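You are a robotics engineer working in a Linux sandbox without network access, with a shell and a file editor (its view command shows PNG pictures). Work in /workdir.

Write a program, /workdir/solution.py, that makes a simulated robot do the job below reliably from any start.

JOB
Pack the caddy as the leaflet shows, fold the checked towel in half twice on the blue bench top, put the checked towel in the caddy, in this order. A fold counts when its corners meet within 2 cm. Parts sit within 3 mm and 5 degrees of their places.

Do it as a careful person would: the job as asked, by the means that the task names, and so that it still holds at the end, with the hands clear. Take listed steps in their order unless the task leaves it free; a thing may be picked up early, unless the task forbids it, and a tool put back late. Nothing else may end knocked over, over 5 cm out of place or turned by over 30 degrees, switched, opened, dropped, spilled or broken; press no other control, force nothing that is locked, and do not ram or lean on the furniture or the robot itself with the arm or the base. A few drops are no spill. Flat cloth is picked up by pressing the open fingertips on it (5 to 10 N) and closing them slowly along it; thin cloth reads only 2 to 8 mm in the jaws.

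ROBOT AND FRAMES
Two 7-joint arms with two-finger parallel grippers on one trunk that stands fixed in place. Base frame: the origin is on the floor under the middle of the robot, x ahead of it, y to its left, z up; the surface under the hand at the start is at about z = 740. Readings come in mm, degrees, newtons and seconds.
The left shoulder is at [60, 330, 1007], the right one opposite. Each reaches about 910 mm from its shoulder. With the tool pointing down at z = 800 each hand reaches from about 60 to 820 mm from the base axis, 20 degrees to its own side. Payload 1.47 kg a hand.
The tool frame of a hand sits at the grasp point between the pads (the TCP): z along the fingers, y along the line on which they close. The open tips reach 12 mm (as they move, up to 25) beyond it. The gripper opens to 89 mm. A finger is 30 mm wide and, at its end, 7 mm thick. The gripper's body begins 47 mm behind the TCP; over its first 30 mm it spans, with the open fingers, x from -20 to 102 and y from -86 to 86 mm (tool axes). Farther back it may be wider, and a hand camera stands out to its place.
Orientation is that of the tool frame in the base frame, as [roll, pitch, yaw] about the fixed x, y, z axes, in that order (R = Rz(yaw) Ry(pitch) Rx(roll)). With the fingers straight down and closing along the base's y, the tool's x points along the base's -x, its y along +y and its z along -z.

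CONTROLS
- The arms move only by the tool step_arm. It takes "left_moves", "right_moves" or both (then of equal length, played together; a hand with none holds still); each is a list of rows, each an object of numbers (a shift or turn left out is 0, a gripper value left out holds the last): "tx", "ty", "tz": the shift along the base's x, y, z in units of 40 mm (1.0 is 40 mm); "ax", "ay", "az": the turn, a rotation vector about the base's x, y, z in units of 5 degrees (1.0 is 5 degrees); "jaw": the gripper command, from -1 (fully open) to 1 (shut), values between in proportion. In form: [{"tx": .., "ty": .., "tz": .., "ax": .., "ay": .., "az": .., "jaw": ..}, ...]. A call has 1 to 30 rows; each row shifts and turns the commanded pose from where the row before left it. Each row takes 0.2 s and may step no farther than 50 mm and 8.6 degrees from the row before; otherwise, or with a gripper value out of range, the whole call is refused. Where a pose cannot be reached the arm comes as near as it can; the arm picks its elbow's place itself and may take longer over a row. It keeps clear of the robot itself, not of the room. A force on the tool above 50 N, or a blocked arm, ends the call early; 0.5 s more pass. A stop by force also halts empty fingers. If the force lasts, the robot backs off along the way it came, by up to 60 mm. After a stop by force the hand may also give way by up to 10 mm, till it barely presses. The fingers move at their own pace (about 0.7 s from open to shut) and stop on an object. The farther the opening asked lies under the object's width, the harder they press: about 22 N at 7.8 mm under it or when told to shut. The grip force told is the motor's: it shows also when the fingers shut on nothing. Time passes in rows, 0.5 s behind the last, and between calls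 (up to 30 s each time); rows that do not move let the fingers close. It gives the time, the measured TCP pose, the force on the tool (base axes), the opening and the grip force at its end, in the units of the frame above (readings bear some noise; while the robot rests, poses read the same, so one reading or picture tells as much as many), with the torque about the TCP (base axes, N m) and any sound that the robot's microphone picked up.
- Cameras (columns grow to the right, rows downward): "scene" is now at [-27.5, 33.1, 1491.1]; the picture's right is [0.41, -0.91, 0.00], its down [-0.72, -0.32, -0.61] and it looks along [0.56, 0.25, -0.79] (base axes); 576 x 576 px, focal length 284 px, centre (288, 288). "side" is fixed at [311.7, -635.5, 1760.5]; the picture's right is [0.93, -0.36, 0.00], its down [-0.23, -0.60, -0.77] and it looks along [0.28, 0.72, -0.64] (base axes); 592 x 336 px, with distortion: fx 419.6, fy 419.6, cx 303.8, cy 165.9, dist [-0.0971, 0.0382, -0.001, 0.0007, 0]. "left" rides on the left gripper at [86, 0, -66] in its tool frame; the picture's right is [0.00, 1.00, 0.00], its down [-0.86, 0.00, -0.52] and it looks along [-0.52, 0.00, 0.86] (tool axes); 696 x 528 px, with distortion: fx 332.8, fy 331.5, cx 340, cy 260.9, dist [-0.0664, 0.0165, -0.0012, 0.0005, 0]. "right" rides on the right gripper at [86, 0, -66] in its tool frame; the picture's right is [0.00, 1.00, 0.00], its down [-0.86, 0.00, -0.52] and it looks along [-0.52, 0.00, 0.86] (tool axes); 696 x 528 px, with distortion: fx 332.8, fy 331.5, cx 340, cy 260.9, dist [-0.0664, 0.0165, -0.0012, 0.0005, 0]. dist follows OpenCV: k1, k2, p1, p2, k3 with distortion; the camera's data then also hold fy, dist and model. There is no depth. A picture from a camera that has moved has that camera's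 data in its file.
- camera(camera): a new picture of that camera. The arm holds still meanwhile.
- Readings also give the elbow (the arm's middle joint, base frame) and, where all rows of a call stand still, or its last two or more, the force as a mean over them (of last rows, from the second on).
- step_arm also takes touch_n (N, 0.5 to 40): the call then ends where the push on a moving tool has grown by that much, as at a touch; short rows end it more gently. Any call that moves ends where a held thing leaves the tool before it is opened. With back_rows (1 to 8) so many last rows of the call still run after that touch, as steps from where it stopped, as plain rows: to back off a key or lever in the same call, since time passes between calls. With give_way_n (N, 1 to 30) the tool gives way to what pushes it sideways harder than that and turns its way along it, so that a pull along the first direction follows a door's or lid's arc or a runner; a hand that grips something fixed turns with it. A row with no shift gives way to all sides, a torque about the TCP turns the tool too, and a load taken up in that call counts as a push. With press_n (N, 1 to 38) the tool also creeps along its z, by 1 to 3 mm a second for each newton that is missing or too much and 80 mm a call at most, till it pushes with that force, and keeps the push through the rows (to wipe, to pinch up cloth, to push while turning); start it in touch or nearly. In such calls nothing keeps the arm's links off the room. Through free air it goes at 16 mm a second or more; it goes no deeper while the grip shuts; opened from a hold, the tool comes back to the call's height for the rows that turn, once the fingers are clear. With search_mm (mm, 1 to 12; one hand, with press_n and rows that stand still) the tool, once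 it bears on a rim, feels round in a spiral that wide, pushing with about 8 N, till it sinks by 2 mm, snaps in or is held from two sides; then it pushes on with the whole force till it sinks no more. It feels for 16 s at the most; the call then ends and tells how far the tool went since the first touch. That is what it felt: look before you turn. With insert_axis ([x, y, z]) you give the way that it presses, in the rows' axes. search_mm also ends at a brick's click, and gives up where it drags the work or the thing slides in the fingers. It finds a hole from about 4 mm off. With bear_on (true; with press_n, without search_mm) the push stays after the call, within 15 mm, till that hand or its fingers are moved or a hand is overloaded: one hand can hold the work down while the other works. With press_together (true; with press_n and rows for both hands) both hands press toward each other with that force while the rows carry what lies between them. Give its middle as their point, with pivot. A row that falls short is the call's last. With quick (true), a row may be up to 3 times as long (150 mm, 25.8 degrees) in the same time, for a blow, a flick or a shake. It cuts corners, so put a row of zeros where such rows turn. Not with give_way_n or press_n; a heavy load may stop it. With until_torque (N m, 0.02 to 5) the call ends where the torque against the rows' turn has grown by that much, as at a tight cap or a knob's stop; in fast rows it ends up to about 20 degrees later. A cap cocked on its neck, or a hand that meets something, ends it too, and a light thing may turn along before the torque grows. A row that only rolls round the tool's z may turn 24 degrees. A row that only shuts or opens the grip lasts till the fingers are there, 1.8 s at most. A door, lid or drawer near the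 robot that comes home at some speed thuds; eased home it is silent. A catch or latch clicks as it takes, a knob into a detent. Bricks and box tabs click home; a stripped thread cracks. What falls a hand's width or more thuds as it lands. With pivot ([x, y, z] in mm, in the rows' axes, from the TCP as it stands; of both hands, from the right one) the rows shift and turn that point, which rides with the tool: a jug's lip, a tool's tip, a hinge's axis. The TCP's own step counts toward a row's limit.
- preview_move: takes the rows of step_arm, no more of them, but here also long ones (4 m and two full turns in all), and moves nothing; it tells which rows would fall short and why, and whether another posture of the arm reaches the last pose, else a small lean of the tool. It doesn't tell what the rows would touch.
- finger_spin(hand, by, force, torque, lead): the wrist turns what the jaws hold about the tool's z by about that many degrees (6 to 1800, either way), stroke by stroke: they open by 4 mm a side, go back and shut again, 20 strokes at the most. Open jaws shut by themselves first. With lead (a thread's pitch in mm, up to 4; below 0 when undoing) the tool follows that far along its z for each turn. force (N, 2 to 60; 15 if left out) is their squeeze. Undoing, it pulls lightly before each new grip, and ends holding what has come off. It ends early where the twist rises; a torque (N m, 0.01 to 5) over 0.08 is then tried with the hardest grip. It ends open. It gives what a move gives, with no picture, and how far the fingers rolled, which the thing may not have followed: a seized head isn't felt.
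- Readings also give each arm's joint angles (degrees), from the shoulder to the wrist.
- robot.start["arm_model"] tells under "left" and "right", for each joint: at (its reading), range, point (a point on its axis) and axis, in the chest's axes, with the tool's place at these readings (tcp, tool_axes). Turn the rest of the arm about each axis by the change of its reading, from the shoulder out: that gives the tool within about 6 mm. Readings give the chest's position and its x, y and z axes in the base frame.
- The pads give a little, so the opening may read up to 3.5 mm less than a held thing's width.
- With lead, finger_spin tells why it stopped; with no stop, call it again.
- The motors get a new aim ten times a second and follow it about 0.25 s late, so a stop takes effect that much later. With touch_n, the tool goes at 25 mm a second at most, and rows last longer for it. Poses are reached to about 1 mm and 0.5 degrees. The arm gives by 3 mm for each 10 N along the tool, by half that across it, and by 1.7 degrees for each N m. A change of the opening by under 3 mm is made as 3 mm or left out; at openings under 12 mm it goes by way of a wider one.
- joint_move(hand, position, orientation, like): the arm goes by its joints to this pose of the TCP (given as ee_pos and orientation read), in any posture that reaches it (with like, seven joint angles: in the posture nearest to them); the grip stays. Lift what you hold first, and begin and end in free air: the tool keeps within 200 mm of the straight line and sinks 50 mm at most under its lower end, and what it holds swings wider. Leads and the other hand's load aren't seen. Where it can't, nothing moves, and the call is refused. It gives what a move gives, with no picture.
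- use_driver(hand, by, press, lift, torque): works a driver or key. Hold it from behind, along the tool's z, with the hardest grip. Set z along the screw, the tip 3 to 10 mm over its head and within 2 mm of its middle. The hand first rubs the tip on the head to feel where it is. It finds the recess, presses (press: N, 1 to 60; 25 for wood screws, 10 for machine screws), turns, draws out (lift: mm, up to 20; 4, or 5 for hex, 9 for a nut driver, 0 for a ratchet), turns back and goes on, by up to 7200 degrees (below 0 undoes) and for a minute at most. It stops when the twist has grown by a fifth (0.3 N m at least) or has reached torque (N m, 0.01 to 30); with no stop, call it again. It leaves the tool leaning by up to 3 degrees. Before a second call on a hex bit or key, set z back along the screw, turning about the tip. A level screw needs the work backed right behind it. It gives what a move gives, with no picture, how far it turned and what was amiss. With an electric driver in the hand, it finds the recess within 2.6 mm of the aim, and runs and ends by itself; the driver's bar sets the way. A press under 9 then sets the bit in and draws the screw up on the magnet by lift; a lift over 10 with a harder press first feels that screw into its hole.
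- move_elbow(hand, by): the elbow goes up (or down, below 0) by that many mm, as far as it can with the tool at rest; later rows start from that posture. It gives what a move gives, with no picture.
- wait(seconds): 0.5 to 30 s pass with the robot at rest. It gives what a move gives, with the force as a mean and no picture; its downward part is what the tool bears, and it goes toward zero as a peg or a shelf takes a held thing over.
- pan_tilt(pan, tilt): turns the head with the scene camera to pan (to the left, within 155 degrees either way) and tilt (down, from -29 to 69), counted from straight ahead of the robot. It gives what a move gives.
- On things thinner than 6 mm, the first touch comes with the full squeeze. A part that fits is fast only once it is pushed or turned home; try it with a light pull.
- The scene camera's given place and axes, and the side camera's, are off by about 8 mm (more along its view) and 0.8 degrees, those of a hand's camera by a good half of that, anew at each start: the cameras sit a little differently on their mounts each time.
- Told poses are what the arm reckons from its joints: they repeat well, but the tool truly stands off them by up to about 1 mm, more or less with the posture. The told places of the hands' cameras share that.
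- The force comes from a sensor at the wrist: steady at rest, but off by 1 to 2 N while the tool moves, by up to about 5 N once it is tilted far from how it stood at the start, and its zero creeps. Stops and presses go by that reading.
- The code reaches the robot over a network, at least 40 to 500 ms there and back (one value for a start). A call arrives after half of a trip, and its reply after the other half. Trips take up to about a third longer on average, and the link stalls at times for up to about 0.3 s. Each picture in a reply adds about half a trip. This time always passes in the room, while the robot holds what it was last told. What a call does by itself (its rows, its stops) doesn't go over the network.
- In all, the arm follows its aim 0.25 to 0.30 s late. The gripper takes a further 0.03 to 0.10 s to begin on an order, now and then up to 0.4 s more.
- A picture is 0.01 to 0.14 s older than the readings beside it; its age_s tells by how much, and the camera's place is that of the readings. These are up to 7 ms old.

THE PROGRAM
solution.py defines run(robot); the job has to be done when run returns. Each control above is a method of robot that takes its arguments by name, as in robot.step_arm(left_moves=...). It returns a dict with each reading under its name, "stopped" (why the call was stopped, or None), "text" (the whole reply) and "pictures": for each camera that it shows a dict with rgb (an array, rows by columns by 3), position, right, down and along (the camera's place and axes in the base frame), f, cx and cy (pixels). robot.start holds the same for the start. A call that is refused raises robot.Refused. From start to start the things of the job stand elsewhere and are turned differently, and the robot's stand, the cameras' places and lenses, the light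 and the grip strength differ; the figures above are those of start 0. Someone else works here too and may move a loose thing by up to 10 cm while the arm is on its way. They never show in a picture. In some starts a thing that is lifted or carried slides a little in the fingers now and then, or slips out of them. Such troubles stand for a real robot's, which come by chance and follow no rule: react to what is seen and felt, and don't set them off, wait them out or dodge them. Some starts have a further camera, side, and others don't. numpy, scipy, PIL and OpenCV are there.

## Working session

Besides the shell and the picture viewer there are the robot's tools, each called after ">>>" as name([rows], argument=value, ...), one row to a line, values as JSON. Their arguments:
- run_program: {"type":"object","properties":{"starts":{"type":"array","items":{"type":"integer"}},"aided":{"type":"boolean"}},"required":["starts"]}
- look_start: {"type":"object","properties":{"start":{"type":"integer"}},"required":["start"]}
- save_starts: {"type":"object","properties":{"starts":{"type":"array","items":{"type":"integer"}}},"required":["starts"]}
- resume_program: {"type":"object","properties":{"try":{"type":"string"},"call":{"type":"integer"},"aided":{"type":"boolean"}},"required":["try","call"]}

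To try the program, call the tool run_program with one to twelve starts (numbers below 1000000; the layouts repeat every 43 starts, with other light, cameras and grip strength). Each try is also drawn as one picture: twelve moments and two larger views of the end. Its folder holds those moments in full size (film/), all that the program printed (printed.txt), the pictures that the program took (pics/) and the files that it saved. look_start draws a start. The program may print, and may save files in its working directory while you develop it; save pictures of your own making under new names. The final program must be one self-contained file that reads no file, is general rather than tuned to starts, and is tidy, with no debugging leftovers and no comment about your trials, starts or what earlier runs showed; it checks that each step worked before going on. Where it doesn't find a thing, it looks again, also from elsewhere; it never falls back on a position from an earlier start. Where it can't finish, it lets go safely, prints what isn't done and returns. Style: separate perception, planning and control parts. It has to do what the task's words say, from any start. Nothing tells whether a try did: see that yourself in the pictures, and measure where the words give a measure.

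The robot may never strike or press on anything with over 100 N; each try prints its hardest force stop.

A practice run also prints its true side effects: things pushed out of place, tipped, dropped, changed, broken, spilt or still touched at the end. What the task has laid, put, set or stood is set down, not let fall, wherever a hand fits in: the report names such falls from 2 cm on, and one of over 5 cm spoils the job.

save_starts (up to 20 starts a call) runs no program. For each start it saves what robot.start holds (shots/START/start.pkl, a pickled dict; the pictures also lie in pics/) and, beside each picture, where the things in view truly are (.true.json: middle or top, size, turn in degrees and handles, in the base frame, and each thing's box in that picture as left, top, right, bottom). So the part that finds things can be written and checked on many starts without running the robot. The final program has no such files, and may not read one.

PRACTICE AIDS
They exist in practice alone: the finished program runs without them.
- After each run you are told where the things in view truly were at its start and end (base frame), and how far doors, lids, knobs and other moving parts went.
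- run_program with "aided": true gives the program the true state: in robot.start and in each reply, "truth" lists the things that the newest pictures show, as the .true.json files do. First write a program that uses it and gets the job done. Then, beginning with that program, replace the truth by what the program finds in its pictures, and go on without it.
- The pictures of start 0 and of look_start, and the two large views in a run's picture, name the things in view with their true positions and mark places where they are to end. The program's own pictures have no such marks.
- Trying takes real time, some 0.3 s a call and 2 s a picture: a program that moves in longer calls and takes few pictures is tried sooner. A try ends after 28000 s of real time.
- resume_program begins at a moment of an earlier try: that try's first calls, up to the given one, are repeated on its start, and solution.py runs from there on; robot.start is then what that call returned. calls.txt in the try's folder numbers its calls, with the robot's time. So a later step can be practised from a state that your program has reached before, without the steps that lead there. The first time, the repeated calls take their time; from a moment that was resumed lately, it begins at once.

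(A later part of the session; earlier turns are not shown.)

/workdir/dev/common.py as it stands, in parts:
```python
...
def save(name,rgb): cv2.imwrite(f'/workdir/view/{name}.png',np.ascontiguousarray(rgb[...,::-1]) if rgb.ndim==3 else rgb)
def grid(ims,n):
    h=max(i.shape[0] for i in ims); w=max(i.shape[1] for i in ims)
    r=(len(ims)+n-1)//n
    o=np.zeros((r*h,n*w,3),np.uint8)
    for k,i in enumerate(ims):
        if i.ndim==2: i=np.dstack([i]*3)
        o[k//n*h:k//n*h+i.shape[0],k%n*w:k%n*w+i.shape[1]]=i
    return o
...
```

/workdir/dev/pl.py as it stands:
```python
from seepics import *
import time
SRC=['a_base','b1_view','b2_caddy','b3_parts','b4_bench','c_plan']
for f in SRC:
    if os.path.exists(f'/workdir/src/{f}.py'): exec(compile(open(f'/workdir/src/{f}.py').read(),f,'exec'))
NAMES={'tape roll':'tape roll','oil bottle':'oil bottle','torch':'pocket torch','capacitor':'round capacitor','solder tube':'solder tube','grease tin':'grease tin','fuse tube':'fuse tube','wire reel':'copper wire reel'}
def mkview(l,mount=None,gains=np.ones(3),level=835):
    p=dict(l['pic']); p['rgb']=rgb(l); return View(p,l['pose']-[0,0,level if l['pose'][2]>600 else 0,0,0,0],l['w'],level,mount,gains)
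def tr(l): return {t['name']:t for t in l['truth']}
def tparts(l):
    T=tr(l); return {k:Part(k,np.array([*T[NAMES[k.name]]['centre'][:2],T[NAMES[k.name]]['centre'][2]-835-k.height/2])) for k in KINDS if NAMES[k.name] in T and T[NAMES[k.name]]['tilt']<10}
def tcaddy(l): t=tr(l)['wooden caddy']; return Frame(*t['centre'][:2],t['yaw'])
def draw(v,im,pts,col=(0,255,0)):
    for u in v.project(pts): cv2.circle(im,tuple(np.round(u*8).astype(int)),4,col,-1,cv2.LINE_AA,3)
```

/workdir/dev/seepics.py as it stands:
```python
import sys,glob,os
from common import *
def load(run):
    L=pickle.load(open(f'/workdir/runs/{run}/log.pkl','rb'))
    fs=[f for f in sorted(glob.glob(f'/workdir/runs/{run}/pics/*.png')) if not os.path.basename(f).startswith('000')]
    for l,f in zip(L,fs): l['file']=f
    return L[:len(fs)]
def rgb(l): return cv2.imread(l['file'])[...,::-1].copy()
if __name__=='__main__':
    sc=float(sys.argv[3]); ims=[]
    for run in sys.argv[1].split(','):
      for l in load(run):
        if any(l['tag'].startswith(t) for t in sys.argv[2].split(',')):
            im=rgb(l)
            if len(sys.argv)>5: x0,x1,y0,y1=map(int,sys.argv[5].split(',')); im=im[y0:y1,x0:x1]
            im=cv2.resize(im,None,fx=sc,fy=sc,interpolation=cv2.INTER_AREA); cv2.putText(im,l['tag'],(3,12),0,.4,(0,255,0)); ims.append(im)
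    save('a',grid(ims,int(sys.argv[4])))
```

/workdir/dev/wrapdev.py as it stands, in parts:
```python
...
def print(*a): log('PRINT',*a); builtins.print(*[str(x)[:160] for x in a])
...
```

>>> run_program(starts=[12,13,14,15,16,17], aided=true)

```text
start 12: the program ran to its end; ended at 559 s after 249 calls; force stops 0; side effects: none; picture: runs/025_start12/film.png
truly, at the start (base frame, mm): wooden caddy middle [389.0, 554.0, 861.0], turned 81.0 degrees; oil bottle middle [710.0, -25.0, 890.0], turned 55.0 degrees; tape roll middle [595.0, 52.0, 844.0], turned -159.0 degrees; round capacitor middle [584.0, 162.0, 869.0], turned 164.0 degrees; pocket torch middle [648.0, 172.0, 890.0], turned 26.0 degrees; grease tin middle [554.0, 346.0, 858.0], turned 124.0 degrees; solder tube middle [522.0, -49.0, 872.0], turned -20.0 degrees; copper wire reel middle [437.0, -97.0, 860.0], turned 85.0 degrees; fuse tube middle [682.0, 34.0, 862.0], turned -60.0 degrees; checked towel middle [361.0, 195.0, 836.0], its own corners [[221.0, 16.0, 836.0], [500.0, 18.0, 836.0], [494.0, 372.0, 836.0], [224.0, 373.0, 836.0]], 99% lying open; blue bench top top [585.0, 395.0, 835.0], turned -90.0 degrees; caddy top [446.0, 545.0, 843.0], turned 81.0 degrees
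truly, at the end (base frame, mm): wooden caddy middle [383.0, 552.0, 861.0], turned 81.0 degrees; oil bottle middle [244.0, 479.0, 898.0], turned 28.0 degrees; tape roll middle [254.0, 543.0, 874.0], turned -118.0 degrees; round capacitor middle [264.0, 603.0, 877.0], turned -135.0 degrees; pocket torch middle [273.0, 665.0, 898.0], turned 94.0 degrees; grease tin middle [305.0, 469.0, 866.0], turned -88.0 degrees; solder tube middle [314.0, 534.0, 880.0], turned 38.0 degrees; copper wire reel middle [323.0, 594.0, 868.0], turned -148.0 degrees; fuse tube middle [332.0, 664.0, 878.0], turned 32.0 degrees; checked towel middle [438.0, 540.0, 846.0], its own corners [[360.0, 470.0, 849.0], [358.0, 470.0, 847.0], [362.0, 462.0, 845.0], [365.0, 461.0, 844.0]], 27% lying open; blue bench top top [585.0, 395.0, 835.0], turned -90.0 degrees; caddy top [440.0, 543.0, 843.0], turned 81.0 degrees; open fan base middle [540.0, -490.0, 775.0], turned -90.0 degrees
Packing the oil bottle: stopped in row 5 (left hand): the held thing left the tool; the commanded pose is now the measured one.
Packing the fuse tube: there is no way to move the fuse tube.
Packing the fuse tube: there is no way to move the fuse tube.
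Packing the fuse tube: there is no way to move the fuse tube.
Packing the fuse tube: there is no way to move the fuse tube.
Packing the fuse tube: there is no way to move the fuse tube.
Packing the fuse tube: there is no way to move the fuse tube.
Packing the fuse tube: there is no way to move the fuse tube.
Packing the fuse tube: there is no way to move the fuse tube.
Packing the fuse tube: there is no way to move the fuse tube.
Packing the fuse tube: there is no way to move the fuse tube.
Packing the fuse tube: there is no way to move the fuse tube.
Packing the fuse tube: there is no way to move the fuse tube.
Not done: packing the fuse tube.

start 13: the program ran to its end; ended at 464 s after 182 calls; force stops 0; side effects: none; picture: runs/025_start13/film.png
truly, at the start (base frame, mm): wooden caddy middle [397.0, 570.0, 861.0], turned -17.0 degrees; oil bottle middle [741.0, 86.0, 890.0], turned -108.0 degrees; tape roll middle [629.0, 191.0, 844.0], turned 128.0 degrees; round capacitor middle [439.0, -142.0, 869.0], turned -176.0 degrees; pocket torch middle [711.0, 307.0, 890.0], turned -53.0 degrees; grease tin middle [575.0, 301.0, 858.0], turned -25.0 degrees; solder tube middle [598.0, 15.0, 872.0], turned 13.0 degrees; copper wire reel middle [619.0, -168.0, 860.0], turned 75.0 degrees; fuse tube middle [569.0, -44.0, 862.0], turned 72.0 degrees; checked towel middle [345.0, 137.0, 836.0], its own corners [[236.0, -62.0, 836.0], [511.0, -14.0, 836.0], [446.0, 334.0, 836.0], [180.0, 290.0, 836.0]], 100% lying open; blue bench top top [585.0, 345.0, 835.0], turned -90.0 degrees; caddy top [380.0, 515.0, 843.0], turned -17.0 degrees; caddy leaflet middle [713.0, 626.0, 968.0], turned -88.0 degrees; run capacitor middle [480.0, -328.0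, 749.0], turned -82.0 degrees
truly, at the end (base frame, mm): wooden caddy middle [392.0, 566.0, 861.0], turned -16.0 degrees; oil bottle middle [338.0, 713.0, 898.0], turned -33.0 degrees; tape roll middle [400.0, 695.0, 874.0], turned -170.0 degrees; round capacitor middle [459.0, 678.0, 877.0], turned -102.0 degrees; pocket torch middle [518.0, 660.0, 898.0], turned -15.0 degrees; grease tin middle [319.0, 654.0, 866.0], turned 34.0 degrees; solder tube middle [381.0, 636.0, 880.0], turned 109.0 degrees; copper wire reel middle [441.0, 618.0, 868.0], turned 104.0 degrees; fuse tube middle [501.0, 602.0, 870.0], turned 140.0 degrees; checked towel middle [361.0, 510.0, 849.0], its own corners [[263.0, 478.0, 844.0], [262.0, 475.0, 846.0], [268.0, 473.0, 847.0], [270.0, 477.0, 849.0]], 26% lying open; blue bench top top [585.0, 345.0, 835.0], turned -90.0 degrees; caddy top [376.0, 510.0, 843.0], turned -16.0 degrees; open fan base middle [540.0, -540.0, 775.0], turned -90.0 degrees; run capacitor middle [480.0, -328.0, 749.0], turned -82.0 degrees
The job is done.

start 14: the program ran to its end; ended at 568 s after 237 calls; force stops 0; side effects: none; picture: runs/025_start14/film.png
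truly, at the start (base frame, mm): wooden caddy middle [439.0, 640.0, 861.0], turned -108.0 degrees; oil bottle middle [406.0, -31.0, 890.0], turned -171.0 degrees; tape roll middle [703.0, 340.0, 844.0], turned 109.0 degrees; round capacitor middle [598.0, -7.0, 869.0], turned 70.0 degrees; pocket torch middle [586.0, 257.0, 890.0], turned -67.0 degrees; grease tin middle [698.0, 164.0, 858.0], turned 37.0 degrees; solder tube middle [658.0, 7.0, 872.0], turned -10.0 degrees; copper wire reel middle [604.0, 122.0, 860.0], turned 139.0 degrees; fuse tube middle [693.0, -64.0, 862.0], turned -13.0 degrees; checked towel middle [400.0, 236.0, 836.0], its own corners [[233.0, 82.0, 836.0], [508.0, 39.0, 836.0], [559.0, 390.0, 836.0], [293.0, 434.0, 836.0]], 100% lying open; blue bench top top [635.0, 395.0, 835.0], turned -90.0 degrees; caddy top [384.0, 658.0, 843.0], turned -108.0 degrees; open fan base middle [590.0, -490.0, 775.0], turned -90.0 degrees
truly, at the end (base frame, mm): wooden caddy middle [433.0, 632.0, 861.0], turned -109.0 degrees; oil bottle middle [583.0, 682.0, 898.0], turned -91.0 degrees; tape roll middle [563.0, 621.0, 874.0], turned -176.0 degrees; round capacitor middle [544.0, 562.0, 877.0], turned 129.0 degrees; pocket torch middle [524.0, 504.0, 898.0], turned -36.0 degrees; grease tin middle [524.0, 702.0, 866.0], turned 17.0 degrees; solder tube middle [505.0, 650.0, 876.0], turned 98.0 degrees; copper wire reel middle [485.0, 580.0, 868.0], turned -77.0 degrees; fuse tube middle [465.0, 523.0, 870.0], turned 36.0 degrees; checked towel middle [378.0, 645.0, 848.0], its own corners [[293.0, 586.0, 858.0], [293.0, 584.0, 855.0], [298.0, 574.0, 851.0], [298.0, 574.0, 844.0]], 26% lying open; blue bench top top [635.0, 395.0, 835.0], turned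 -90.0 degrees; caddy top [378.0, 651.0, 843.0], turned -109.0 degrees; open fan base middle [590.0, -490.0, 775.0], turned -90.0 degrees
Packing the solder tube: it does not go into its seat.
Packing the solder tube: there is no way to move the solder tube.
Packing the solder tube: there is no way to move the solder tube.
Packing the solder tube: there is no way to move the solder tube.
Packing the solder tube: there is no way to move the solder tube.
Packing the solder tube: there is no way to move the solder tube.
Packing the solder tube: there is no way to move the solder tube.
Packing the solder tube: there is no way to move the solder tube.
Packing the solder tube: there is no way to move the solder tube.
Packing the solder tube: there is no way to move the solder tube.
Packing the solder tube: there is no way to move the solder tube.
Packing the solder tube: there is no way to move the solder tube.
Not done: packing the solder tube.

start 15: the program ran to its end; ended at 585 s after 261 calls; force stops 0; side effects: none; picture: runs/025_start15/film.png
truly, at the start (base frame, mm): wooden caddy middle [379.0, 586.0, 861.0], turned -138.0 degrees; oil bottle middle [609.0, 16.0, 890.0], turned -175.0 degrees; tape roll middle [543.0, 206.0, 844.0], turned -59.0 degrees; round capacitor middle [423.0, -148.0, 869.0], turned -71.0 degrees; pocket torch middle [525.0, 112.0, 890.0], turned 75.0 degrees; grease tin middle [681.0, 177.0, 858.0], turned -37.0 degrees; solder tube middle [531.0, -114.0, 872.0], turned -173.0 degrees; copper wire reel middle [595.0, -84.0, 860.0], turned -142.0 degrees; fuse tube middle [696.0, -89.0, 862.0], turned 168.0 degrees; checked towel middle [337.0, 157.0, 836.0], its own corners [[177.0, -4.0, 836.0],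 [454.0, -35.0, 836.0], [489.0, 318.0, 836.0], [221.0, 350.0, 836.0]], 100% lying open; blue bench top top [585.0, 345.0, 835.0], turned -90.0 degrees; caddy top [340.0, 630.0, 843.0], turned -138.0 degrees; caddy leaflet middle [699.0, 499.0, 968.0], turned -91.0 degrees
truly, at the end (base frame, mm): wooden caddy middle [378.0, 586.0, 861.0], turned -139.0 degrees; oil bottle middle [532.0, 554.0, 898.0], turned -89.0 degrees; tape roll middle [484.0, 511.0, 874.0], turned 10.0 degrees; round capacitor middle [437.0, 470.0, 877.0], turned -7.0 degrees; pocket torch middle [391.0, 429.0, 898.0], turned 117.0 degrees; grease tin middle [491.0, 599.0, 866.0], turned -101.0 degrees; solder tube middle [443.0, 557.0, 880.0], turned -80.0 degrees; copper wire reel middle [396.0, 516.0, 868.0], turned -136.0 degrees; fuse tube middle [351.0, 474.0, 870.0], turned 172.0 degrees; checked towel middle [343.0, 625.0, 847.0], its own corners [[325.0, 519.0, 844.0], [327.0, 518.0, 845.0], [330.0, 522.0, 847.0], [323.0, 527.0, 849.0]], 26% lying open; blue bench top top [585.0, 345.0, 835.0], turned -90.0 degrees; caddy top [339.0, 629.0, 843.0], turned -139.0 degrees; open fan base middle [540.0, -540.0, 775.0], turned -90.0 degrees; run capacitor middle [481.0, -328.0, 749.0], turned -82.0 degrees
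Packing the fuse tube: the left hand did not get to its pose.
Packing the fuse tube: the camera could not be brought into place.
Packing the wire reel: there is no free way for the hand.
Packing the wire reel: there is no free way for the hand.
The job is done.

start 16: the program ran to its end; ended at 434 s after 195 calls; force stops 0; side effects: none; picture: runs/025_start16/film.png
truly, at the start (base frame, mm): wooden caddy middle [383.0, 689.0, 861.0], turned -109.0 degrees; oil bottle middle [679.0, 7.0, 890.0], turned -70.0 degrees; tape roll middle [552.0, 405.0, 844.0], turned -95.0 degrees; round capacitor middle [640.0, -88.0, 869.0], turned -78.0 degrees; pocket torch middle [545.0, 315.0, 890.0], turned 70.0 degrees; grease tin middle [603.0, 88.0, 858.0], turned -21.0 degrees; solder tube middle [586.0, -27.0, 872.0], turned 19.0 degrees; copper wire reel middle [456.0, 474.0, 860.0], turned -9.0 degrees; fuse tube middle [506.0, 6.0, 862.0], turned -49.0 degrees; checked towel middle [354.0, 218.0, 836.0], its own corners [[223.0, 33.0, 836.0], [502.0, 49.0, 836.0], [477.0, 402.0, 836.0], [208.0, 389.0, 836.0]], 100% lying open; blue bench top top [585.0, 445.0, 835.0], turned -90.0 degrees; caddy top [328.0, 708.0, 843.0], turned -109.0 degrees
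truly, at the end (base frame, mm): wooden caddy middle [382.0, 689.0, 861.0], turned -110.0 degrees; oil bottle middle [533.0, 736.0, 898.0], turned 3.0 degrees; tape roll middle [511.0, 675.0, 874.0], turned -97.0 degrees; round capacitor middle [489.0, 616.0, 877.0], turned -113.0 degrees; pocket torch middle [469.0, 558.0, 898.0], turned 112.0 degrees; grease tin middle [474.0, 755.0, 866.0], turned 29.0 degrees; solder tube middle [453.0, 696.0, 880.0], turned 127.0 degrees; copper wire reel middle [433.0, 637.0, 868.0], turned -130.0 degrees; fuse tube middle [411.0, 578.0, 870.0], turned 3.0 degrees; checked towel middle [246.0, 63.0, 838.0], its own corners [[159.0, 124.0, 839.0], [159.0, 129.0, 837.0], [164.0, 130.0, 836.0], [163.0, 128.0, 835.0]], 27% lying open; blue bench top top [585.0, 445.0, 835.0], turned -90.0 degrees; caddy top [327.0, 709.0, 843.0], turned -110.0 degrees; open fan base middle [540.0, -440.0, 775.0], turned -90.0 degrees; rubber foot middle [495.0, -669.0, 764.0], turned 90.0 degrees
Packing the torch: stopped in row 5 (left hand): the held thing left the tool; the commanded pose is now the measured one.
Giving up: the left hand did not get to its pose.
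Not done: putting the towel in the caddy.

start 17: the program ran to its end; ended at 460 s after 181 calls; force stops 0; side effects: none; picture: runs/025_start17/film.png
truly, at the start (base frame, mm): wooden caddy middle [370.0, 560.0, 861.0], turned 16.0 degrees; oil bottle middle [622.0, 352.0, 890.0], turned 15.0 degrees; tape roll middle [608.0, 28.0, 844.0], turned -90.0 degrees; round capacitor middle [535.0, 133.0, 869.0], turned -137.0 degrees; pocket torch middle [553.0, 299.0, 890.0], turned 143.0 degrees; grease tin middle [712.0, 338.0, 858.0], turned 139.0 degrees; solder tube middle [720.0, -76.0, 872.0], turned 107.0 degrees; copper wire reel middle [731.0, 140.0, 860.0], turned -22.0 degrees; fuse tube middle [484.0, -126.0, 862.0], turned 178.0 degrees; checked towel middle [332.0, 116.0, 836.0], its own corners [[186.0, -58.0, 836.0], [465.0, -66.0, 836.0], [470.0, 289.0, 836.0], [201.0, 299.0, 836.0]], 100% lying open; blue bench top top [585.0, 345.0, 835.0], turned -90.0 degrees; caddy top [386.0, 504.0, 843.0], turned 16.0 degrees; caddy leaflet middle [692.0, 621.0, 968.0], turned -99.0 degrees
truly, at the end (base frame, mm): wooden caddy middle [368.0, 559.0, 861.0], turned 16.0 degrees; oil bottle middle [242.0, 653.0, 898.0], turned 172.0 degrees; tape roll middle [305.0, 671.0, 874.0], turned -6.0 degrees; round capacitor middle [363.0, 689.0, 877.0], turned 49.0 degrees; pocket torch middle [423.0, 706.0, 898.0], turned -168.0 degrees; grease tin middle [259.0, 596.0, 866.0], turned -179.0 degrees; solder tube middle [321.0, 612.0, 880.0], turned -144.0 degrees; copper wire reel middle [380.0, 630.0, 868.0], turned 16.0 degrees; fuse tube middle [440.0, 647.0, 870.0], turned -65.0 degrees; checked towel middle [376.0, 498.0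, 848.0], its own corners [[310.0, 413.0, 844.0], [310.0, 412.0, 846.0], [323.0, 415.0, 847.0], [319.0, 419.0, 850.0]], 26% lying open; blue bench top top [585.0, 345.0, 835.0], turned -90.0 degrees; caddy top [384.0, 503.0, 843.0], turned 16.0 degrees; open fan base middle [540.0, -540.0, 775.0], turned -90.0 degrees; run capacitor middle [481.0, -328.0, 749.0], turned -82.0 degrees
The job is done.
```

```bash
cd /workdir; grep -n "transfer\|PRINT" runs/025_start12/log.txt | cut -c1-170 | head -30; n=$(grep -n "> transfer ((fuse" runs/025_start12/log.txt | head -1 | cut -d: -f1); sed -n "$n,+48p" runs/025_start12/log.txt | cut -c1-230
```

```text
31:  33.2 > transfer ((tape@[596.1, 50.2, 0.0] [596.1, 50.2, 24.4, 2.4, 0.0, 0.0] [260.2, 545.0, 30.0] 47.04 0))
58:  61.7 PIC 8 transfer
63:  61.7 > transfer ((oil @[711.1, -28.3, 0.0] [708.3, -26.8, 71.4, -28.8, 15.0, 0.0] [250.2, 482.1, 8.0] -51.36 0))
76:  78.4 PRINT Packing the oil bottle: stopped in row 5 (left hand): the held thing left the tool; the commanded pose is now the measured one.
93:  85.2 > transfer ((oil @[699.6, -35.6, 0.0] [696.8, -34.0, 71.4, -29.8, 15.0, 0.0] [250.2, 482.1, 8.0] -51.36 0))
118: 110.7 PIC 14 transfer
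123: 110.7 > transfer ((torc@[648.4, 170.7, 0.0] [648.4, 170.7, 72.7, -15.2, 0.0, 0.0] [281.1, 667.8, 8.0] 56.80 0))
150: 138.1 PIC 17 transfer
155: 138.1 > transfer ((capa@[584.4, 160.4, 0.0] [584.4, 160.4, 53.7, -17.9, 0.0, 0.0] [270.7, 605.8, 8.0] 42.62 0))
181: 162.1 PIC 20 transfer
186: 162.1 > transfer ((sold@[521.6, -50.1, 0.0] [521.6, -50.1, 60.9, -39.5, 0.0, 0.0] [320.7, 534.6, 8.0] 18.13 0))
214: 189.8 PIC 23 transfer
221: 189.8 > transfer ((grea@[554.3, 345.2, 0.0] [548.9, 345.0, 53.3, 1.8, 30.0, 0.0] [310.1, 471.7, 8.0] 149.54 0))
246: 213.9 PIC 26 transfer
251: 213.9 > transfer ((fuse@[682.1, 31.7, 0.0] [679.1, 33.1, 53.8, -25.6, 15.0, 0.0] [341.1, 657.5, 8.0] 119.36 0))
294: 282.6 PIC 30 transfer
316: 287.8 PRINT Packing the fuse tube: there is no way to move the fuse tube.
319: 290.7 PRINT Packing the fuse tube: there is no way to move the fuse tube.
322: 292.9 PRINT Packing the fuse tube: there is no way to move the fuse tube.
325: 295.0 PRINT Packing the fuse tube: there is no way to move the fuse tube.
328: 297.2 PRINT Packing the fuse tube: there is no way to move the fuse tube.
331: 299.3 PRINT Packing the fuse tube: there is no way to move the fuse tube.
334: 301.5 > transfer ((wire@[436.1, -97.3, 0.0] [432.3, -93.0, 53.8, -48.6, 30.0, 0.0] [330.0, 596.1, 8.0] 84.58 0))
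343: 306.7 > transfer ((wire@[500.1, -90.8, 0.0] [496.0, -86.9, 53.8, -43.7, 30.0, 0.0] [330.0, 596.1, 8.0] 84.58 0))
382: 328.8 > transfer ((wire@[524.1, -88.3, 0.0] [519.9, -84.5, 53.8, -42.0, 30.0, 0.0] [330.7, 596.8, 8.0] 84.58 0))
409: 376.4 PIC 43 transfer
438: 380.9 PRINT Packing the fuse tube: there is no way to move the fuse tube.
441: 384.3 PRINT Packing the fuse tube: there is no way to move the fuse tube.
444: 386.5 PRINT Packing the fuse tube: there is no way to move the fuse tube.
447: 388.8 PRINT Packing the fuse tube: there is no way to move the fuse tube.
 213.9 > transfer ((fuse@[682.1, 31.7, 0.0] [679.1, 33.1, 53.8, -25.6, 15.0, 0.0] [341.1, 657.5, 8.0] 119.36 0))
 221.4    . l 25 [678.5, 33.2, 104.5, -25.8, 15.0, -0.2] F [0.0, 0.0, 0.3] w 45.3 0.1 q [-9, 44, 52, 78, -40, 60, 21] E [292, 326, 1193] 
 221.4 PIC 27 approach
 221.4 > follow_parts ((.))
 221.4    refine_part (0.85 fuse@[681.1, 33.2, 0.0])
 221.4    refine_part (0.85 fuse@[681.1, 33.2, 0.0])
 221.4 > take (fuse@[681.1, 33.2, 0.0] [678.1, 34.6, 53.8, -25.6, 15.0, 0.0])
 222.5    . l 1 [678.4, 34.0, 96.2, -25.8, 15.0, -0.1] F [0.0, 0.0, 0.0] w 45.3 0.1 q [-10, 45, 52, 79, -41, 58, 21] E [293, 327, 1192] 
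 224.9    . l 9 ('touch_n', 6) [678.4, 35.0, 52.8, -25.3, 15.1, -0.2] F [0.0, 0.2, 0.2] w 45.3 0.0 q [-10, 48, 51, 83, -44, 54, 24] E [302, 331, 1180] 
 228.2    . l 8 [678.3, 34.9, 53.2, -25.3, 14.8, 0.1] F [0.2, 0.5, 0.3] w 26.0 26.3 q [-10, 48, 50, 82, -44, 54, 24] E [302, 329, 1180] 
 228.2 > seat (119.36)
 235.0    . l 27 [342.6, 653.4, 117.9, 119.4, 14.9, 0.2] F [0.4, 0.1, -0.1] w 26.0 26.2 q [-79, -11, 35, 131, -10, 55, 81] E [87, 310, 1303] 
 235.0 PIC 28 inspect
 235.0    climb (0.82 [3.6, 2.1])
 235.0    climb (0.82 [3.6, 2.1])
 235.0    climb (0.82 [3.6, 2.1])
 235.0    climb (1.11 [3.4, -4.5, -38.0])
 235.0    climb (1.11 [3.4, -4.5, -38.0])
 235.0    climb (1.13 [3.8, -3.9, -34.3])
 235.0    refine_held_part (1.13 fuse@[354.6, 631.8, 70.8] ax[-0.27, 0.49, 0.83])
 235.0    fit_caddy (F(389.7,553.4,80.4) -0.74 [] 0.79)
 237.7    . l 5 [343.7, 653.1, 107.6, 119.3, 49.1, -0.1] F [0.5, -0.2, -0.1] w 26.0 27.0 q [-85, -7, 57, 135, -51, 62, 121] E [103, 318, 1301] 
 240.7    . l 19 ('touch_n', 3) [344.0, 651.3, 78.8, 119.3, 49.1, -0.1] F [0.9, -0.7, 0.7] w 26.0 26.5 q [-85, -1, 58, 136, -57, 63, 128] E [106, 348, 1300] stopped in row 12 (left hand): the force on the tool changed by as much a
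 258.0    . l 3 ('press_n', 10) ('search_mm', 6) ('insert_axis', [0, 0, -1]) [337.4, 650.0, 71.9, 121.6, 49.4, -0.4] F [2.7, -4.1, 9.5] w 26.0 26.2 q [-82, 0, 55, 136, -58, 65, 131] E [107, 356, 1300] 
 259.2    . l 3 ('give_way_n', 2) [337.2, 650.5, 71.9, 121.6, 49.3, -0.3] F [2.5, -3.8, 7.6] w 26.0 26.4 q [-82, 0, 55, 136, -57, 64, 131] E [107, 356, 1300] 
 260.8    . l 5 [341.7, 653.3, 113.3, 119.3, 48.8, 0.3] F [0.3, -0.5, 0.0] w 26.0 26.4 q [-80, -7, 52, 135, -50, 62, 120] E [100, 317, 1302] 
 260.8 PIC 29 inspect
 260.8    climb (1.04 [8.8, 0.0])
 260.8    climb (1.04 [8.8, 0.0])
 260.8    climb (1.04 [8.8, 0.0])
 260.8    climb (1.07 [8.2, 0.2, 0.7])
 260.8    climb (1.07 [8.2, 0.2, 0.7])
 260.8    climb (1.07 [8.2, 0.2, 0.7])
 260.8    refine_held_part (1.04 fuse@[338.7, 658.1, 51.6])
 260.8    fit_caddy (F(389.8,553.8,80.6) 0.21 [] 0.37)
 260.8    outline_caddy (0.11 F(392.7,562.4,83.4))
 260.8    fit_caddy (F(389.8,553.7,80.6) 0.22 [] 0.40)
 262.0    . l 1 [343.3, 652.0, 116.9, 118.9, 49.3, 0.3] F [0.9, -0.4, 0.0] w 26.0 26.1 q [-80, -8, 52, 135, -50, 63, 120] E [99, 315, 1302] 
 266.1    . l 19 ('touch_n', 3) [343.5, 652.0, 72.4, 119.6, 48.7, -0.4] F [0.9, -1.0, 1.0] w 26.0 26.3 q [-80, 0, 52, 136, -58, 62, 129] E [107, 354, 1300] stopped in row 17 (left hand): the force on the tool changed by as much as
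 278.8    . l 3 ('press_n', 10) ('search_mm', 6) ('insert_axis', [0, 0, -1]) [350.4, 646.4, 56.4, 122.0, 55.4, -0.2] F [0.5, -0.6, 0.9] w 26.0 26.3 q [-72, 11, 51, 133, -66, 76, 140] E [126, 401, 1288] stopped in row 3 (left hand)
 280.0    . l 3 ('give_way_n', 2) [350.4, 646.4, 56.5, 122.0, 55.4, -0.2] F [0.4, -0.8, 0.2] w 26.0 26.1 q [-72, 11, 51, 133, -66, 76, 140] E [126, 401, 1288] 
 281.4    . l 3 [350.4, 646.4, 56.4, 122.0, 55.4, -0.2] F [0.6, -0.5, -0.5] w 36.1 0.1 q [-72, 11, 51, 133, -66, 76, 140] E [126, 401, 1288] 
 282.6    . l 3 [350.1, 647.1, 116.3, 122.0, 55.4, -0.2] F [0.4, -0.3, 0.3] w 36.1 0.0 q [-73, 0, 50, 132, -58, 74, 130] E [108, 349, 1300] 
 282.6 PIC 30 transfer
 282.6    fit_caddy (F(390.3,553.6,80.6) 0.28 [] 0.50)
 282.6    outline_caddy (0.11 F(395.8,568.7,86.6))
 282.6    fit_caddy (F(390.1,553.6,80.6) 0.00 [] 0.57)
 282.6 > note_packed ((.) (fuse tube))
 282.6    refine_part (0.49 fuse@[346.3, 651.9, 8.0])
```

```bash
cd /workdir/dev; cat > /tmp/v.py <<'EOF'
import sys
from pl import *
run=sys.argv[1]; idx=list(map(int,sys.argv[2].split(','))); name=sys.argv[3] if len(sys.argv)>3 else None
L=load(run); ims=[]
for i in idx:
    l=L[i]; im=rgb(l)
    if name:
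        for t in l['truth'] or []:
            if name in t['name']: print(i,l['tag'],l['pose'].round(1),t['name'],np.round(np.array(t['centre'])-[0,0,835],1),t.get('tilt'),{k:v for k,v in t.items() if k not in('name','centre','tilt','box','size','yaw')})
    sc=float(sys.argv[4]) if len(sys.argv)>4 else .7
    im=cv2.resize(im,None,fx=sc,fy=sc,interpolation=cv2.INTER_AREA); cv2.putText(im,'%d %s'%(i,l['tag']),(3,12),0,.4,(0,255,0)); ims.append(im)
save('a',grid(ims,int(sys.argv[5]) if len(sys.argv)>5 else 3))
EOF
cp /tmp/v.py v.py; python v.py 025_start12 27,28,29,30 fuse .8 2
```

```text
27 approach [ 6.785e+02  3.320e+01  1.045e+02 -2.580e+01  1.500e+01 -2.000e-01] fuse tube [682.  34.  27.] 0 {'foot_top_z': [835.0, 889.0]}
28 inspect [3.426e+02 6.534e+02 1.179e+02 1.194e+02 1.490e+01 2.000e-01] fuse tube [340. 657.  92.] 0 {'foot_top_z': [900.0, 954.0]}
29 inspect [3.417e+02 6.533e+02 1.133e+02 1.193e+02 4.880e+01 3.000e-01] fuse tube [330. 672.  97.] 50 {'foot_top_z': [901.0, 964.0]}
30 transfer [ 3.501e+02  6.471e+02  1.163e+02  1.220e+02  5.540e+01 -2.000e-01] fuse tube [338. 666.  43.] 89 {'foot_top_z': [859.0, 897.0]}
```

View /workdir/view/a.png

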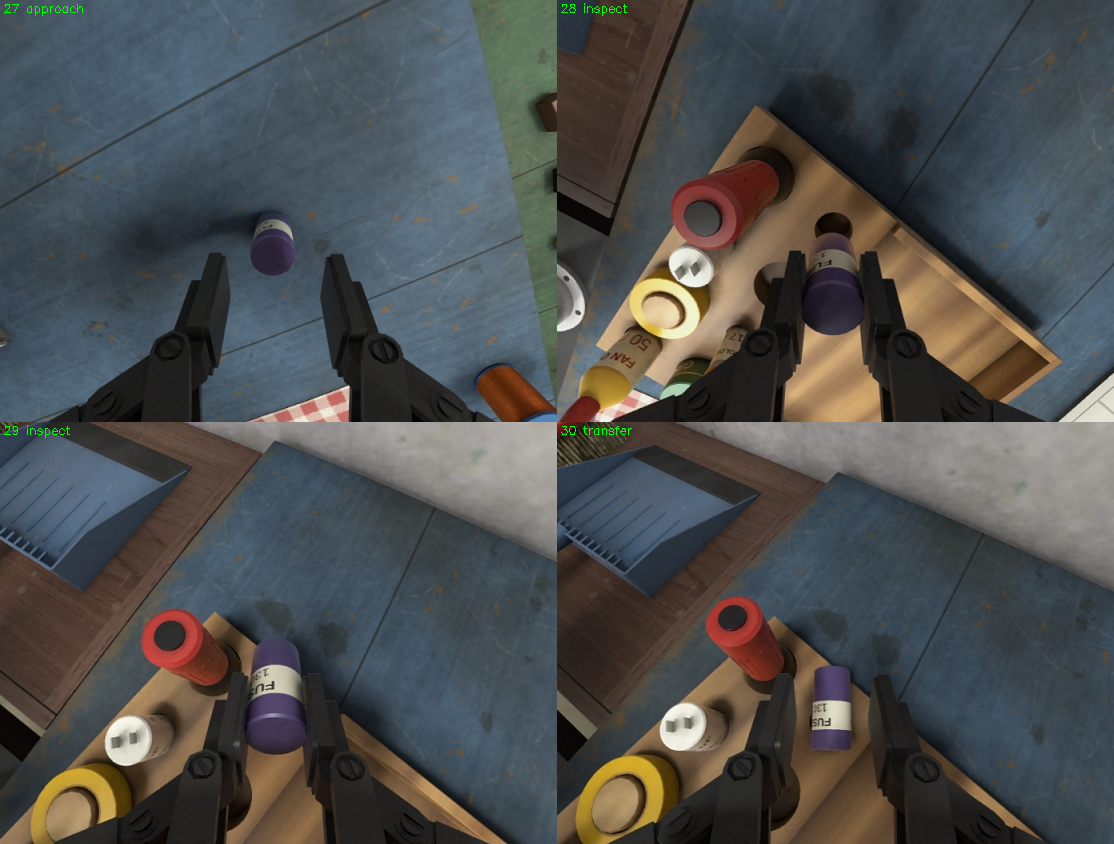

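```bash
cd /workdir; n=$(grep -n "> transfer ((sold" runs/025_start14/log.txt | head -1 | cut -d: -f1); sed -n "$n,+95p" runs/025_start14/log.txt | grep -v "climb\|refine_part" | cut -c1-170 | sed 's/ q \[.*//' | head -70
```

```text
 159.4 > transfer ((sold@[658.2, 6.4, 0.0] [655.3, 8.0, 63.9, -28.4, 15.0, 0.0] [509.1, 647.3, 8.0] 5.24 0))
 164.7    . l 19 [655.4, 8.4, 124.4, -28.3, 14.7, -0.3] F [-0.1, -0.5, -0.1] w 40.4 0.2
 164.7 PIC 19 approach
 164.7 > follow_parts ((.))
 164.7 > take (sold@[658.2, 5.4, 0.0] [655.3, 7.0, 63.9, -28.4, 15.0, 0.0])
 166.0    . l 1 [654.9, 7.6, 115.7, -28.3, 15.0, 0.1] F [-0.1, -0.5, -0.1] w 40.4 0.0
 169.0    . l 11 ('touch_n', 6) [654.8, 6.1, 64.2, -28.3, 15.0, 0.1] F [0.3, 0.0, 0.0] w 40.4 0.1
 171.4    . l 8 [654.9, 6.1, 64.7, -28.3, 15.0, 0.1] F [0.3, 0.0, 0.2] w 22.4 28.3
 171.4 > seat (5.24)
 179.5    . l 31 [506.5, 646.4, 129.2, 5.1, 15.1, -0.1] F [-0.3, 0.0, -0.8] w 22.4 28.0
 179.5 PIC 20 inspect
 179.5    refine_held_part (0.63 sold@[470.2, 643.1, 72.2] ax[0.54, 0.05, 0.84])
 179.5    fit_caddy (F(438.6,638.8,252.2) -0.57 [] 0.68)
 179.5    outline_caddy (0.34 F(440.9,641.6,252.2))
 179.5    fit_caddy (F(438.6,638.8,252.2) -0.54 [] 0.69)
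 182.1    . l 5 [508.7, 647.1, 122.9, 5.0, 48.1, 0.1] F [0.0, 0.0, -0.7] w 22.4 28.0
 184.8    . l 19 ('touch_n', 3) [509.0, 648.2, 101.5, 5.0, 48.2, 0.2] F [-0.5, 0.4, 0.1] w 22.4 28.0
 190.4    . l 3 ('press_n', 10) ('search_mm', 6) ('insert_axis', [0, 0, -1]) [504.7, 648.2, 86.5, 6.8, 49.6, 1.2] F [-0.1, 0.4, 0.7] w 22.4 28.0
 191.7    . l 3 ('give_way_n', 2) [504.7, 648.4, 86.5, 6.9, 49.6, 1.1] F [0.3, -0.5, 0.4] w 22.4 27.9
 193.1    . l 3 [509.3, 646.9, 132.0, 5.2, 48.2, 0.1] F [0.0, -0.2, -0.3] w 22.4 28.0
 193.1 PIC 21 inspect
 193.1    refine_held_part (0.80 sold@[509.9, 647.0, 64.4])
 193.1    fit_caddy (F(438.9,639.8,252.0) 0.95 [] 0.59)
 193.1    outline_caddy (0.18 F(438.6,638.8,252.2))
 193.1    fit_caddy (F(438.7,639.6,252.1) 0.98 [] 0.63)
 194.6    . l 1 [508.9, 648.7, 123.4, 5.3, 48.2, 0.1] F [0.4, 0.3, 0.1] w 22.4 28.3
 197.4    . l 19 ('touch_n', 3) [509.1, 649.2, 100.8, 5.3, 48.1, 0.2] F [-0.9, 0.5, 0.5] w 22.4 28.0
 201.9    . l 3 ('press_n', 10) ('search_mm', 6) ('insert_axis', [0, 0, -1]) [505.0, 650.0, 86.4, 4.7, 49.8, 1.3] F [-0.5, 0.4, 0.4] w 22.4 28.0
 203.2    . l 3 ('give_way_n', 2) [505.0, 650.1, 86.4, 4.8, 49.8, 1.2] F [-0.2, -0.3, 0.2] w 22.4 27.8
 204.6    . l 3 [509.6, 648.1, 133.1, 5.4, 48.5, -0.2] F [0.1, -0.3, -0.3] w 22.4 28.0
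 204.6 PIC 22 inspect
 204.6    refine_held_part (0.91 sold@[510.6, 648.0, 65.5])
 204.6    fit_caddy (F(438.8,639.7,251.9) 0.90 [] 0.59)
 204.6    outline_caddy (0.18 F(438.7,639.6,252.1))
 204.6    fit_caddy (F(438.8,639.8,252.0) 0.96 [] 0.61)
 206.1    . l 1 [509.6, 648.4, 122.2, 5.1, 47.9, 0.3] F [0.3, -0.2, -0.2] w 22.4 27.4
 208.8    . l 19 ('touch_n', 3) [509.2, 649.2, 100.8, 5.1, 47.9, 0.3] F [-0.4, 0.3, 0.0] w 22.4 28.2
 212.2    . l 3 ('press_n', 10) ('search_mm', 8) ('insert_axis', [0, 0, -1]) [507.3, 650.9, 86.7, 4.3, 48.7, 1.8] F [-1.7, 0.6, 2.0] w 22.4 27.8
 213.5    . l 3 ('give_way_n', 2) [507.4, 651.0, 86.7, 4.3, 48.8, 1.7] F [-1.1, 0.5, 1.1] w 22.4 27.2
 214.9    . l 3 [508.8, 647.7, 132.8, 5.4, 48.5, -0.2] F [0.1, -0.4, -0.3] w 22.4 27.5
 214.9 PIC 23 inspect
 214.9    refine_held_part (0.90 sold@[509.8, 647.6, 65.2])
 214.9    fit_caddy (F(438.8,639.7,251.9) 0.81 [] 0.57)
 214.9    outline_caddy (0.19 F(438.8,639.8,252.0))
 214.9    fit_caddy (F(439.3,639.0,251.8) -0.38 [] 0.61)
 216.5    . l 1 [510.4, 647.3, 122.4, 5.0, 47.8, 0.3] F [-0.1, 0.1, -0.1] w 22.4 28.0
 219.1    . l 19 ('touch_n', 3) [509.6, 648.1, 101.6, 5.4, 48.4, -0.2] F [-0.6, 0.6, 0.7] w 22.4 28.1
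 224.1    . l 3 ('press_n', 10) ('search_mm', 10) ('insert_axis', [0, 0, -1]) [505.1, 649.7, 86.3, 4.7, 49.6, 1.3] F [-0.6, 0.8, 0.5] w 22.4 28.0
 225.5    . l 3 ('give_way_n', 2) [505.1, 649.8, 86.3, 4.8, 49.6, 1.2] F [-0.3, 0.0, 0.2] w 22.4 27.2
 225.5 PRINT Packing the solder tube: it does not go into its seat.
 226.7    . l 12 ('touch_n', 3) [505.5, 650.2, 86.4, 4.8, 49.6, 1.3] F [-0.1, -0.2, 0.7] w 22.4 28.0
 228.3    . l 3 [505.5, 650.2, 86.4, 4.8, 49.6, 1.3] F [-0.1, 0.0, -0.2] w 42.0 0.1
 230.2    . l 6 [504.9, 649.6, 169.8, 4.8, 49.6, 1.3] F [0.1, -0.1, -0.5] w 42.0 0.1
 230.2 > search_for (solder tube [506.4, 650.4, 55.7])
 234.8    . l 9 [488.4, 597.0, 226.7, 70.8, 21.0, -0.2] F [0.3, -0.1, -0.4] w 88.4 0.0
 234.8 PIC 24 search_for
 237.7    . l 9 [450.3, 651.1, 227.9, 0.5, 20.8, 0.0] F [0.1, -0.4, -0.3] w 88.4 0.1
 237.7 PIC 25 search_for
 237.7    fit_caddy (F(438.8,639.0,252.1) -0.25 [] 0.62)
 237.7    outline_caddy (0.57 F(436.3,639.0,251.8))
 237.7    fit_caddy (F(438.9,639.0,252.1) -0.25 [] 0.63)
 237.7 > note_packed ((. .) (solder tube))
 237.7    search_part (0.30 sold@[490.5, 647.9, 30.0])
 237.7    search_part (1.01 sold@[547.4, 656.8, 41.5] ax[-0.99, -0.15, 0.0])
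 237.7    search_part (0.70 sold@[499.5, 649.7, 104.0] ax[-0.0, -0.0, -1.0])
 237.7    search_for True
```

```bash
cd /workdir; grep -n -B7 -A3 "PRINT" runs/025_start15/log.txt | grep -v "climb\|refine_part" | cut -c1-220 | head -50; echo; tail -22 runs/025_start16/log.txt | cut -c1-220
```

```text
240- 217.6 > take (fuse@[696.2, -90.0, 0.0] [690.8, -86.5, 55.0, -33.5, 30.0, 0.0])
241- 218.6    . l 1 [692.2, -85.5, 97.2, -33.8, 29.8, 0.3] F [0.2, 0.0, -0.2] w 45.6 0.0 q [172, -69, -101, 72, -82, 61, 33] E [341, 316, 1104] 
242- 221.1    . l 9 ('touch_n', 6) [690.4, -86.1, 54.5, -33.2, 30.3, 0.1] F [0.2, 0.0, -0.1] w 45.6 0.0 q [172, -71, -104, 75, -86, 57, 36] E [346, 321, 1090] 
243- 223.5    . l 8 [690.5, -86.0, 55.6, -33.2, 30.3, 0.0] F [0.1, -0.2, 0.0] w 26.8 20.5 q [172, -71, -104, 75, -86, 57, 36] E [346, 321, 1090] 
244- 223.5 > seat (-33.55)
245- 226.9    . l 34 [691.3, -85.2, 79.6, -33.1, 30.3, 0.0] F [0.2, 0.1, 0.1] w 26.8 20.5 q [171, -72, -99, 74, -87, 61, 35] E [346, 323, 1089] 
246: 226.9 PRINT Packing the fuse tube: the left hand did not get to its pose.
247- 228.9    . l 11 ('touch_n', 3) [691.3, -85.3, 55.6, -33.2, 30.3, 0.0] F [0.1, 0.3, 0.7] w 26.8 21.3 q [171, -74, -100, 75, -89, 59, 36] E [348, 324, 1080] stopped in row 7 (left hand): the force on the tool changed 
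248- 230.6    . l 3 [691.3, -85.3, 55.6, -33.2, 30.3, 0.0] F [0.1, 0.1, 0.1] w 46.4 0.1 q [171, -74, -100, 75, -89, 59, 36] E [348, 324, 1080] 
249- 232.4    . l 6 [690.8, -84.7, 170.0, -33.2, 30.2, 0.0] F [0.1, 0.1, -0.2] w 46.4 0.0 q [174, -66, -94, 67, -81, 69, 30] E [334, 307, 1122] 
250- 232.4 > search_for (fuse tube [697.1, -89.0, 51.0])
251- 234.9    . l 5 [684.2, -85.3, 177.7, -28.2, 29.0, -0.2] F [0.0, 0.0, -0.1] w 88.8 0.2 q [175, -68, -90, 66, -86, 75, 35] E [334, 300, 1119] 
252- 237.5    . l 6 [677.4, -47.5, 216.2, -58.6, 23.2, 0.1] F [0.1, 0.8, 0.2] w 88.8 0.1 q [175, -63, -92, 55, -64, 81, -7] E [326, 302, 1138] 
253: 237.5 PRINT Packing the fuse tube: the camera could not be brought into place.
254- 238.8    . l 3 [677.2, -48.2, 215.6, -58.6, 23.1, 0.1] F [-0.1, 0.1, -0.1] w 88.8 0.0 q [175, -63, -92, 55, -64, 81, -6] E [326, 302, 1137] 
255- 239.6    . l 1 [677.2, -48.3, 215.7, -58.6, 23.1, 0.1] F [0.1, 0.1, 0.0] w 88.8 0.1 q [175, -63, -92, 55, -64, 81, -6] E [326, 302, 1137] 
256- 239.6 > search_for (fuse tube None)
--
325- 319.8 > take (wire@[594.9, -84.5, 0.0] [594.9, -84.5, 49.4, -37.8, 0.0, 0.0])
326- 320.9    . l 1 [595.3, -84.5, 88.6, -37.9, 0.3, -0.1] F [0.1, 0.0, -0.1] w 62.0 0.0 q [22, 50, 31, 56, -24, 79, 10] E [285, 210, 1161] 
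327- 323.2    . l 8 ('touch_n', 6) [594.9, -84.3, 48.2, -37.9, -0.2, 0.1] F [0.1, -0.2, 0.0] w 62.0 0.1 q [22, 51, 30, 60, -24, 74, 10] E [289, 211, 1155] 
328- 325.6    . l 8 [594.8, -84.5, 48.2, -37.9, -0.2, 0.1] F [0.1, -0.3, 0.1] w 43.6 21.4 q [22, 51, 30, 60, -24, 74, 10] E [289, 211, 1155] 
329- 325.6 > seat (88.89)
330: 325.6 PRINT Packing the wire reel: there is no free way for the hand.
331- 326.9    . l 5 ('touch_n', 3) [594.9, -84.5, 48.2, -37.9, -0.2, 0.1] F [0.6, -0.4, 0.1] w 43.6 21.6 q [22, 51, 30, 60, -24, 74, 10] E [289, 211, 1155] stopped in row 2 (left hand): the force on the tool changed by a
332- 328.4    . l 3 [594.9, -84.5, 48.2, -37.9, -0.2, 0.1] F [0.2, -0.1, 0.2] w 63.2 0.1 q [22, 51, 30, 60, -24, 74, 10] E [289, 211, 1155] 
333- 330.8    . l 8 [587.6, -78.5, 169.6, -37.9, -0.2, 0.0] F [0.0, 0.0, 0.0] w 63.2 0.1 q [26, 50, 29, 41, -22, 93, 7] E [275, 194, 1161] 
--
370- 355.8 > take (wire@[594.7, -84.5, 0.0] [594.7, -84.5, 49.4, -37.9, 0.0, 0.0])
371- 357.1    . l 1 [593.7, -84.4, 87.5, -37.9, -0.1, -0.2] F [0.2, -0.1, 0.1] w 62.0 0.0 q [26, 48, 23, 56, -17, 78, 7] E [277, 202, 1165] 
372- 359.4    . l 8 ('touch_n', 6) [594.6, -84.4, 48.0, -37.8, -0.1, -0.2] F [0.1, -0.1, 0.2] w 62.0 0.0 q [25, 50, 22, 60, -17, 73, 8] E [281, 203, 1160] 
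373- 361.9    . l 8 [594.6, -84.6, 49.0, -37.9, -0.0, 0.3] F [0.1, -0.4, 0.2] w 43.6 21.6 q [26, 49, 22, 61, -18, 73, 8] E [280, 203, 1161] 
374- 361.9 > seat (88.89)
375: 361.9 PRINT Packing the wire reel: there is no free way for the hand.
376- 363.2    . l 5 ('touch_n', 3) [594.7, -84.7, 49.0, -37.9, 0.1, 0.3] F [0.1, -0.4, 0.1] w 43.6 21.1 q [26, 49, 22, 61, -18, 73, 8] E [280, 203, 1162] stopped in row 2 (left hand): the force on the tool changed by as 
377- 364.7    . l 3 [594.7, -84.7, 49.0, -37.9, 0.1, 0.3] F [0.1, -0.1, 0.1] w 63.2 0.0 q [26, 49, 22, 61, -18, 73, 8] E [280, 203, 1162] 
378- 367.1    . l 8 [588.2, -79.4, 169.5, -37.9, 0.1, 0.3] F [0.0, -0.2, 0.3] w 63.2 0.1 q [29, 49, 22, 41, -16, 92, 5] E [270, 190, 1164] 
--
537- 577.7    . l 2 [294.3, 589.2, 43.0, 131.5, -0.0, -5.2] F [0.0, -0.1, 0.1] w 29.6 0.2 q [-5, -26, -44, 153, -26, 44, 103] E [-39, 359, 1286] 
538- 580.7    . l 12 [273.5, 569.7, 142.8, 131.5, -0.3, 0.2] F [0.1, 0.0, -0.1] w 29.6 0.0 q [-7, -37, -35, 142, -21, 71, 102] E [-84, 342, 1267] 
539- 580.7 > measure_towel ([339.2, 628.5] 221.50 13.00)
540- 584.8    . l 17 [253.2, 626.4, 321.1, 2.9, 21.1, 0.1] F [0.1, -0.1, -0.1] w 88.8 0.0 q [24, -67, -42, 116, -38, 95, -13] E [-158, 464, 1159] 
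541- 584.8 PIC 59 check_in_tray
542- 584.8    shows_all_round True
543- 584.8    measure_towel Cloth(F(342.1,627.9,225.5),[180.0, 139.0])
544: 584.8 PRINT The job is done.

 411.7    . l 7 [220.3, 64.4, 311.7, -3.2, 21.0, -0.3] F [-0.3, 0.7, 0.9] w 88.5 0.1 q [160, 74, -143, 123, 37, 99, 11] E [-182, 208, 1130] 
 411.7 PIC 40 slide
 411.7    shows_all_round True
 411.7    measure_towel Cloth(F(307.5,60.9,178.8),[182.0, 140.0])
 411.7 > slide ([246.6, 60.0] 180)
 415.2    . l 8 [307.6, 61.5, 41.7, -1.4, -0.0, 0.0] F [0.0, 0.2, -0.5] w 79.5 0.1 q [145, 55, -106, 141, 56, 72, 3] E [-102, 156, 1186] 
 417.9    . l 13 ('touch_n', 2) [308.0, 60.0, 20.6, -1.4, 0.1, 0.0] F [-0.1, 0.3, 1.0] w 79.5 0.1 q [144, 55, -102, 142, 59, 69, 2] E [-99, 151, 1184] stopped in row 11 (left hand): the force on the tool changed by as mu
 420.7    . l 11 ('press_n', 5) [247.8, 60.1, 19.5, -0.2, 0.1, 0.1] F [1.7, 0.2, 4.3] w 80.1 1.2 q [159, 60, -107, 149, 60, 72, 9] E [-151, 193, 1167] 
 421.7    . l 2 [246.4, 60.1, 67.1, -0.2, 0.2, 0.0] F [0.0, 0.2, -0.4] w 79.5 0.0 q [160, 61, -116, 146, 54, 79, 11] E [-155, 203, 1168] 
 421.7 > measure_towel ([246.6, 60.0] 180.00 4.00)
 423.8    . l 7 [161.2, 70.0, 312.2, -9.8, 20.9, -0.1] F [-0.4, 1.0, 1.0] w 88.5 0.1 q [161, 83, -149, 124, 40, 109, 4] E [-201, 212, 1088] 
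 423.8 PIC 41 slide
 423.8    shows_all_round True
 423.8    measure_towel Cloth(F(249.8,60.7,180.6),[184.0, 141.0])
 427.9    . l 11 [241.1, 60.4, 173.6, -90.2, 0.1, -0.2] F [-0.2, 0.5, -0.5] w 54.3 0.1 q [159, 61, -129, 134, 43, 94, -77] E [-150, 205, 1177] 
 429.5    . l 9 [172.7, 60.8, 119.4, -89.9, -0.0, 31.3] F [-0.7, 0.2, 1.4] w 54.3 0.1 q [176, 118, -123, 152, 61, 101, -70] E [-208, 266, 895] 
 429.5 PRINT Giving up: the left hand did not get to its pose.
 430.9    . l 3 [172.7, 60.7, 119.3, -89.9, -0.0, 31.2] F [-0.5, 0.5, 1.3] w 74.5 0.1 q [176, 118, -123, 152, 61, 101, -70] E [-208, 266, 896] 
 432.3    . l 4 [172.1, 61.1, 171.1, -89.9, -0.0, 31.2] F [-0.8, 0.2, 1.3] w 74.5 0.0 q [172, 108, -130, 147, 52, 98, -71] E [-221, 252, 947] 
 433.5    . r 3 [329.7, -479.8, 300.8, -20.1, -0.2, 0.1] F [-0.1, 0.0, 0.0] w 88.5 0.1 q [12, -36, -26, 117, -15, 96, 9] E [-66, -380, 1272] 
 434.3    . r 1 [329.7, -479.8, 300.8, -20.1, -0.2, 0.1] F [-0.1, -0.1, 0.0] w 88.5 0.1 q [12, -36, -26, 117, -15, 96, 9] E [-66, -380, 1272] 
 434.3 PRINT Not done: putting the towel in the caddy.
```

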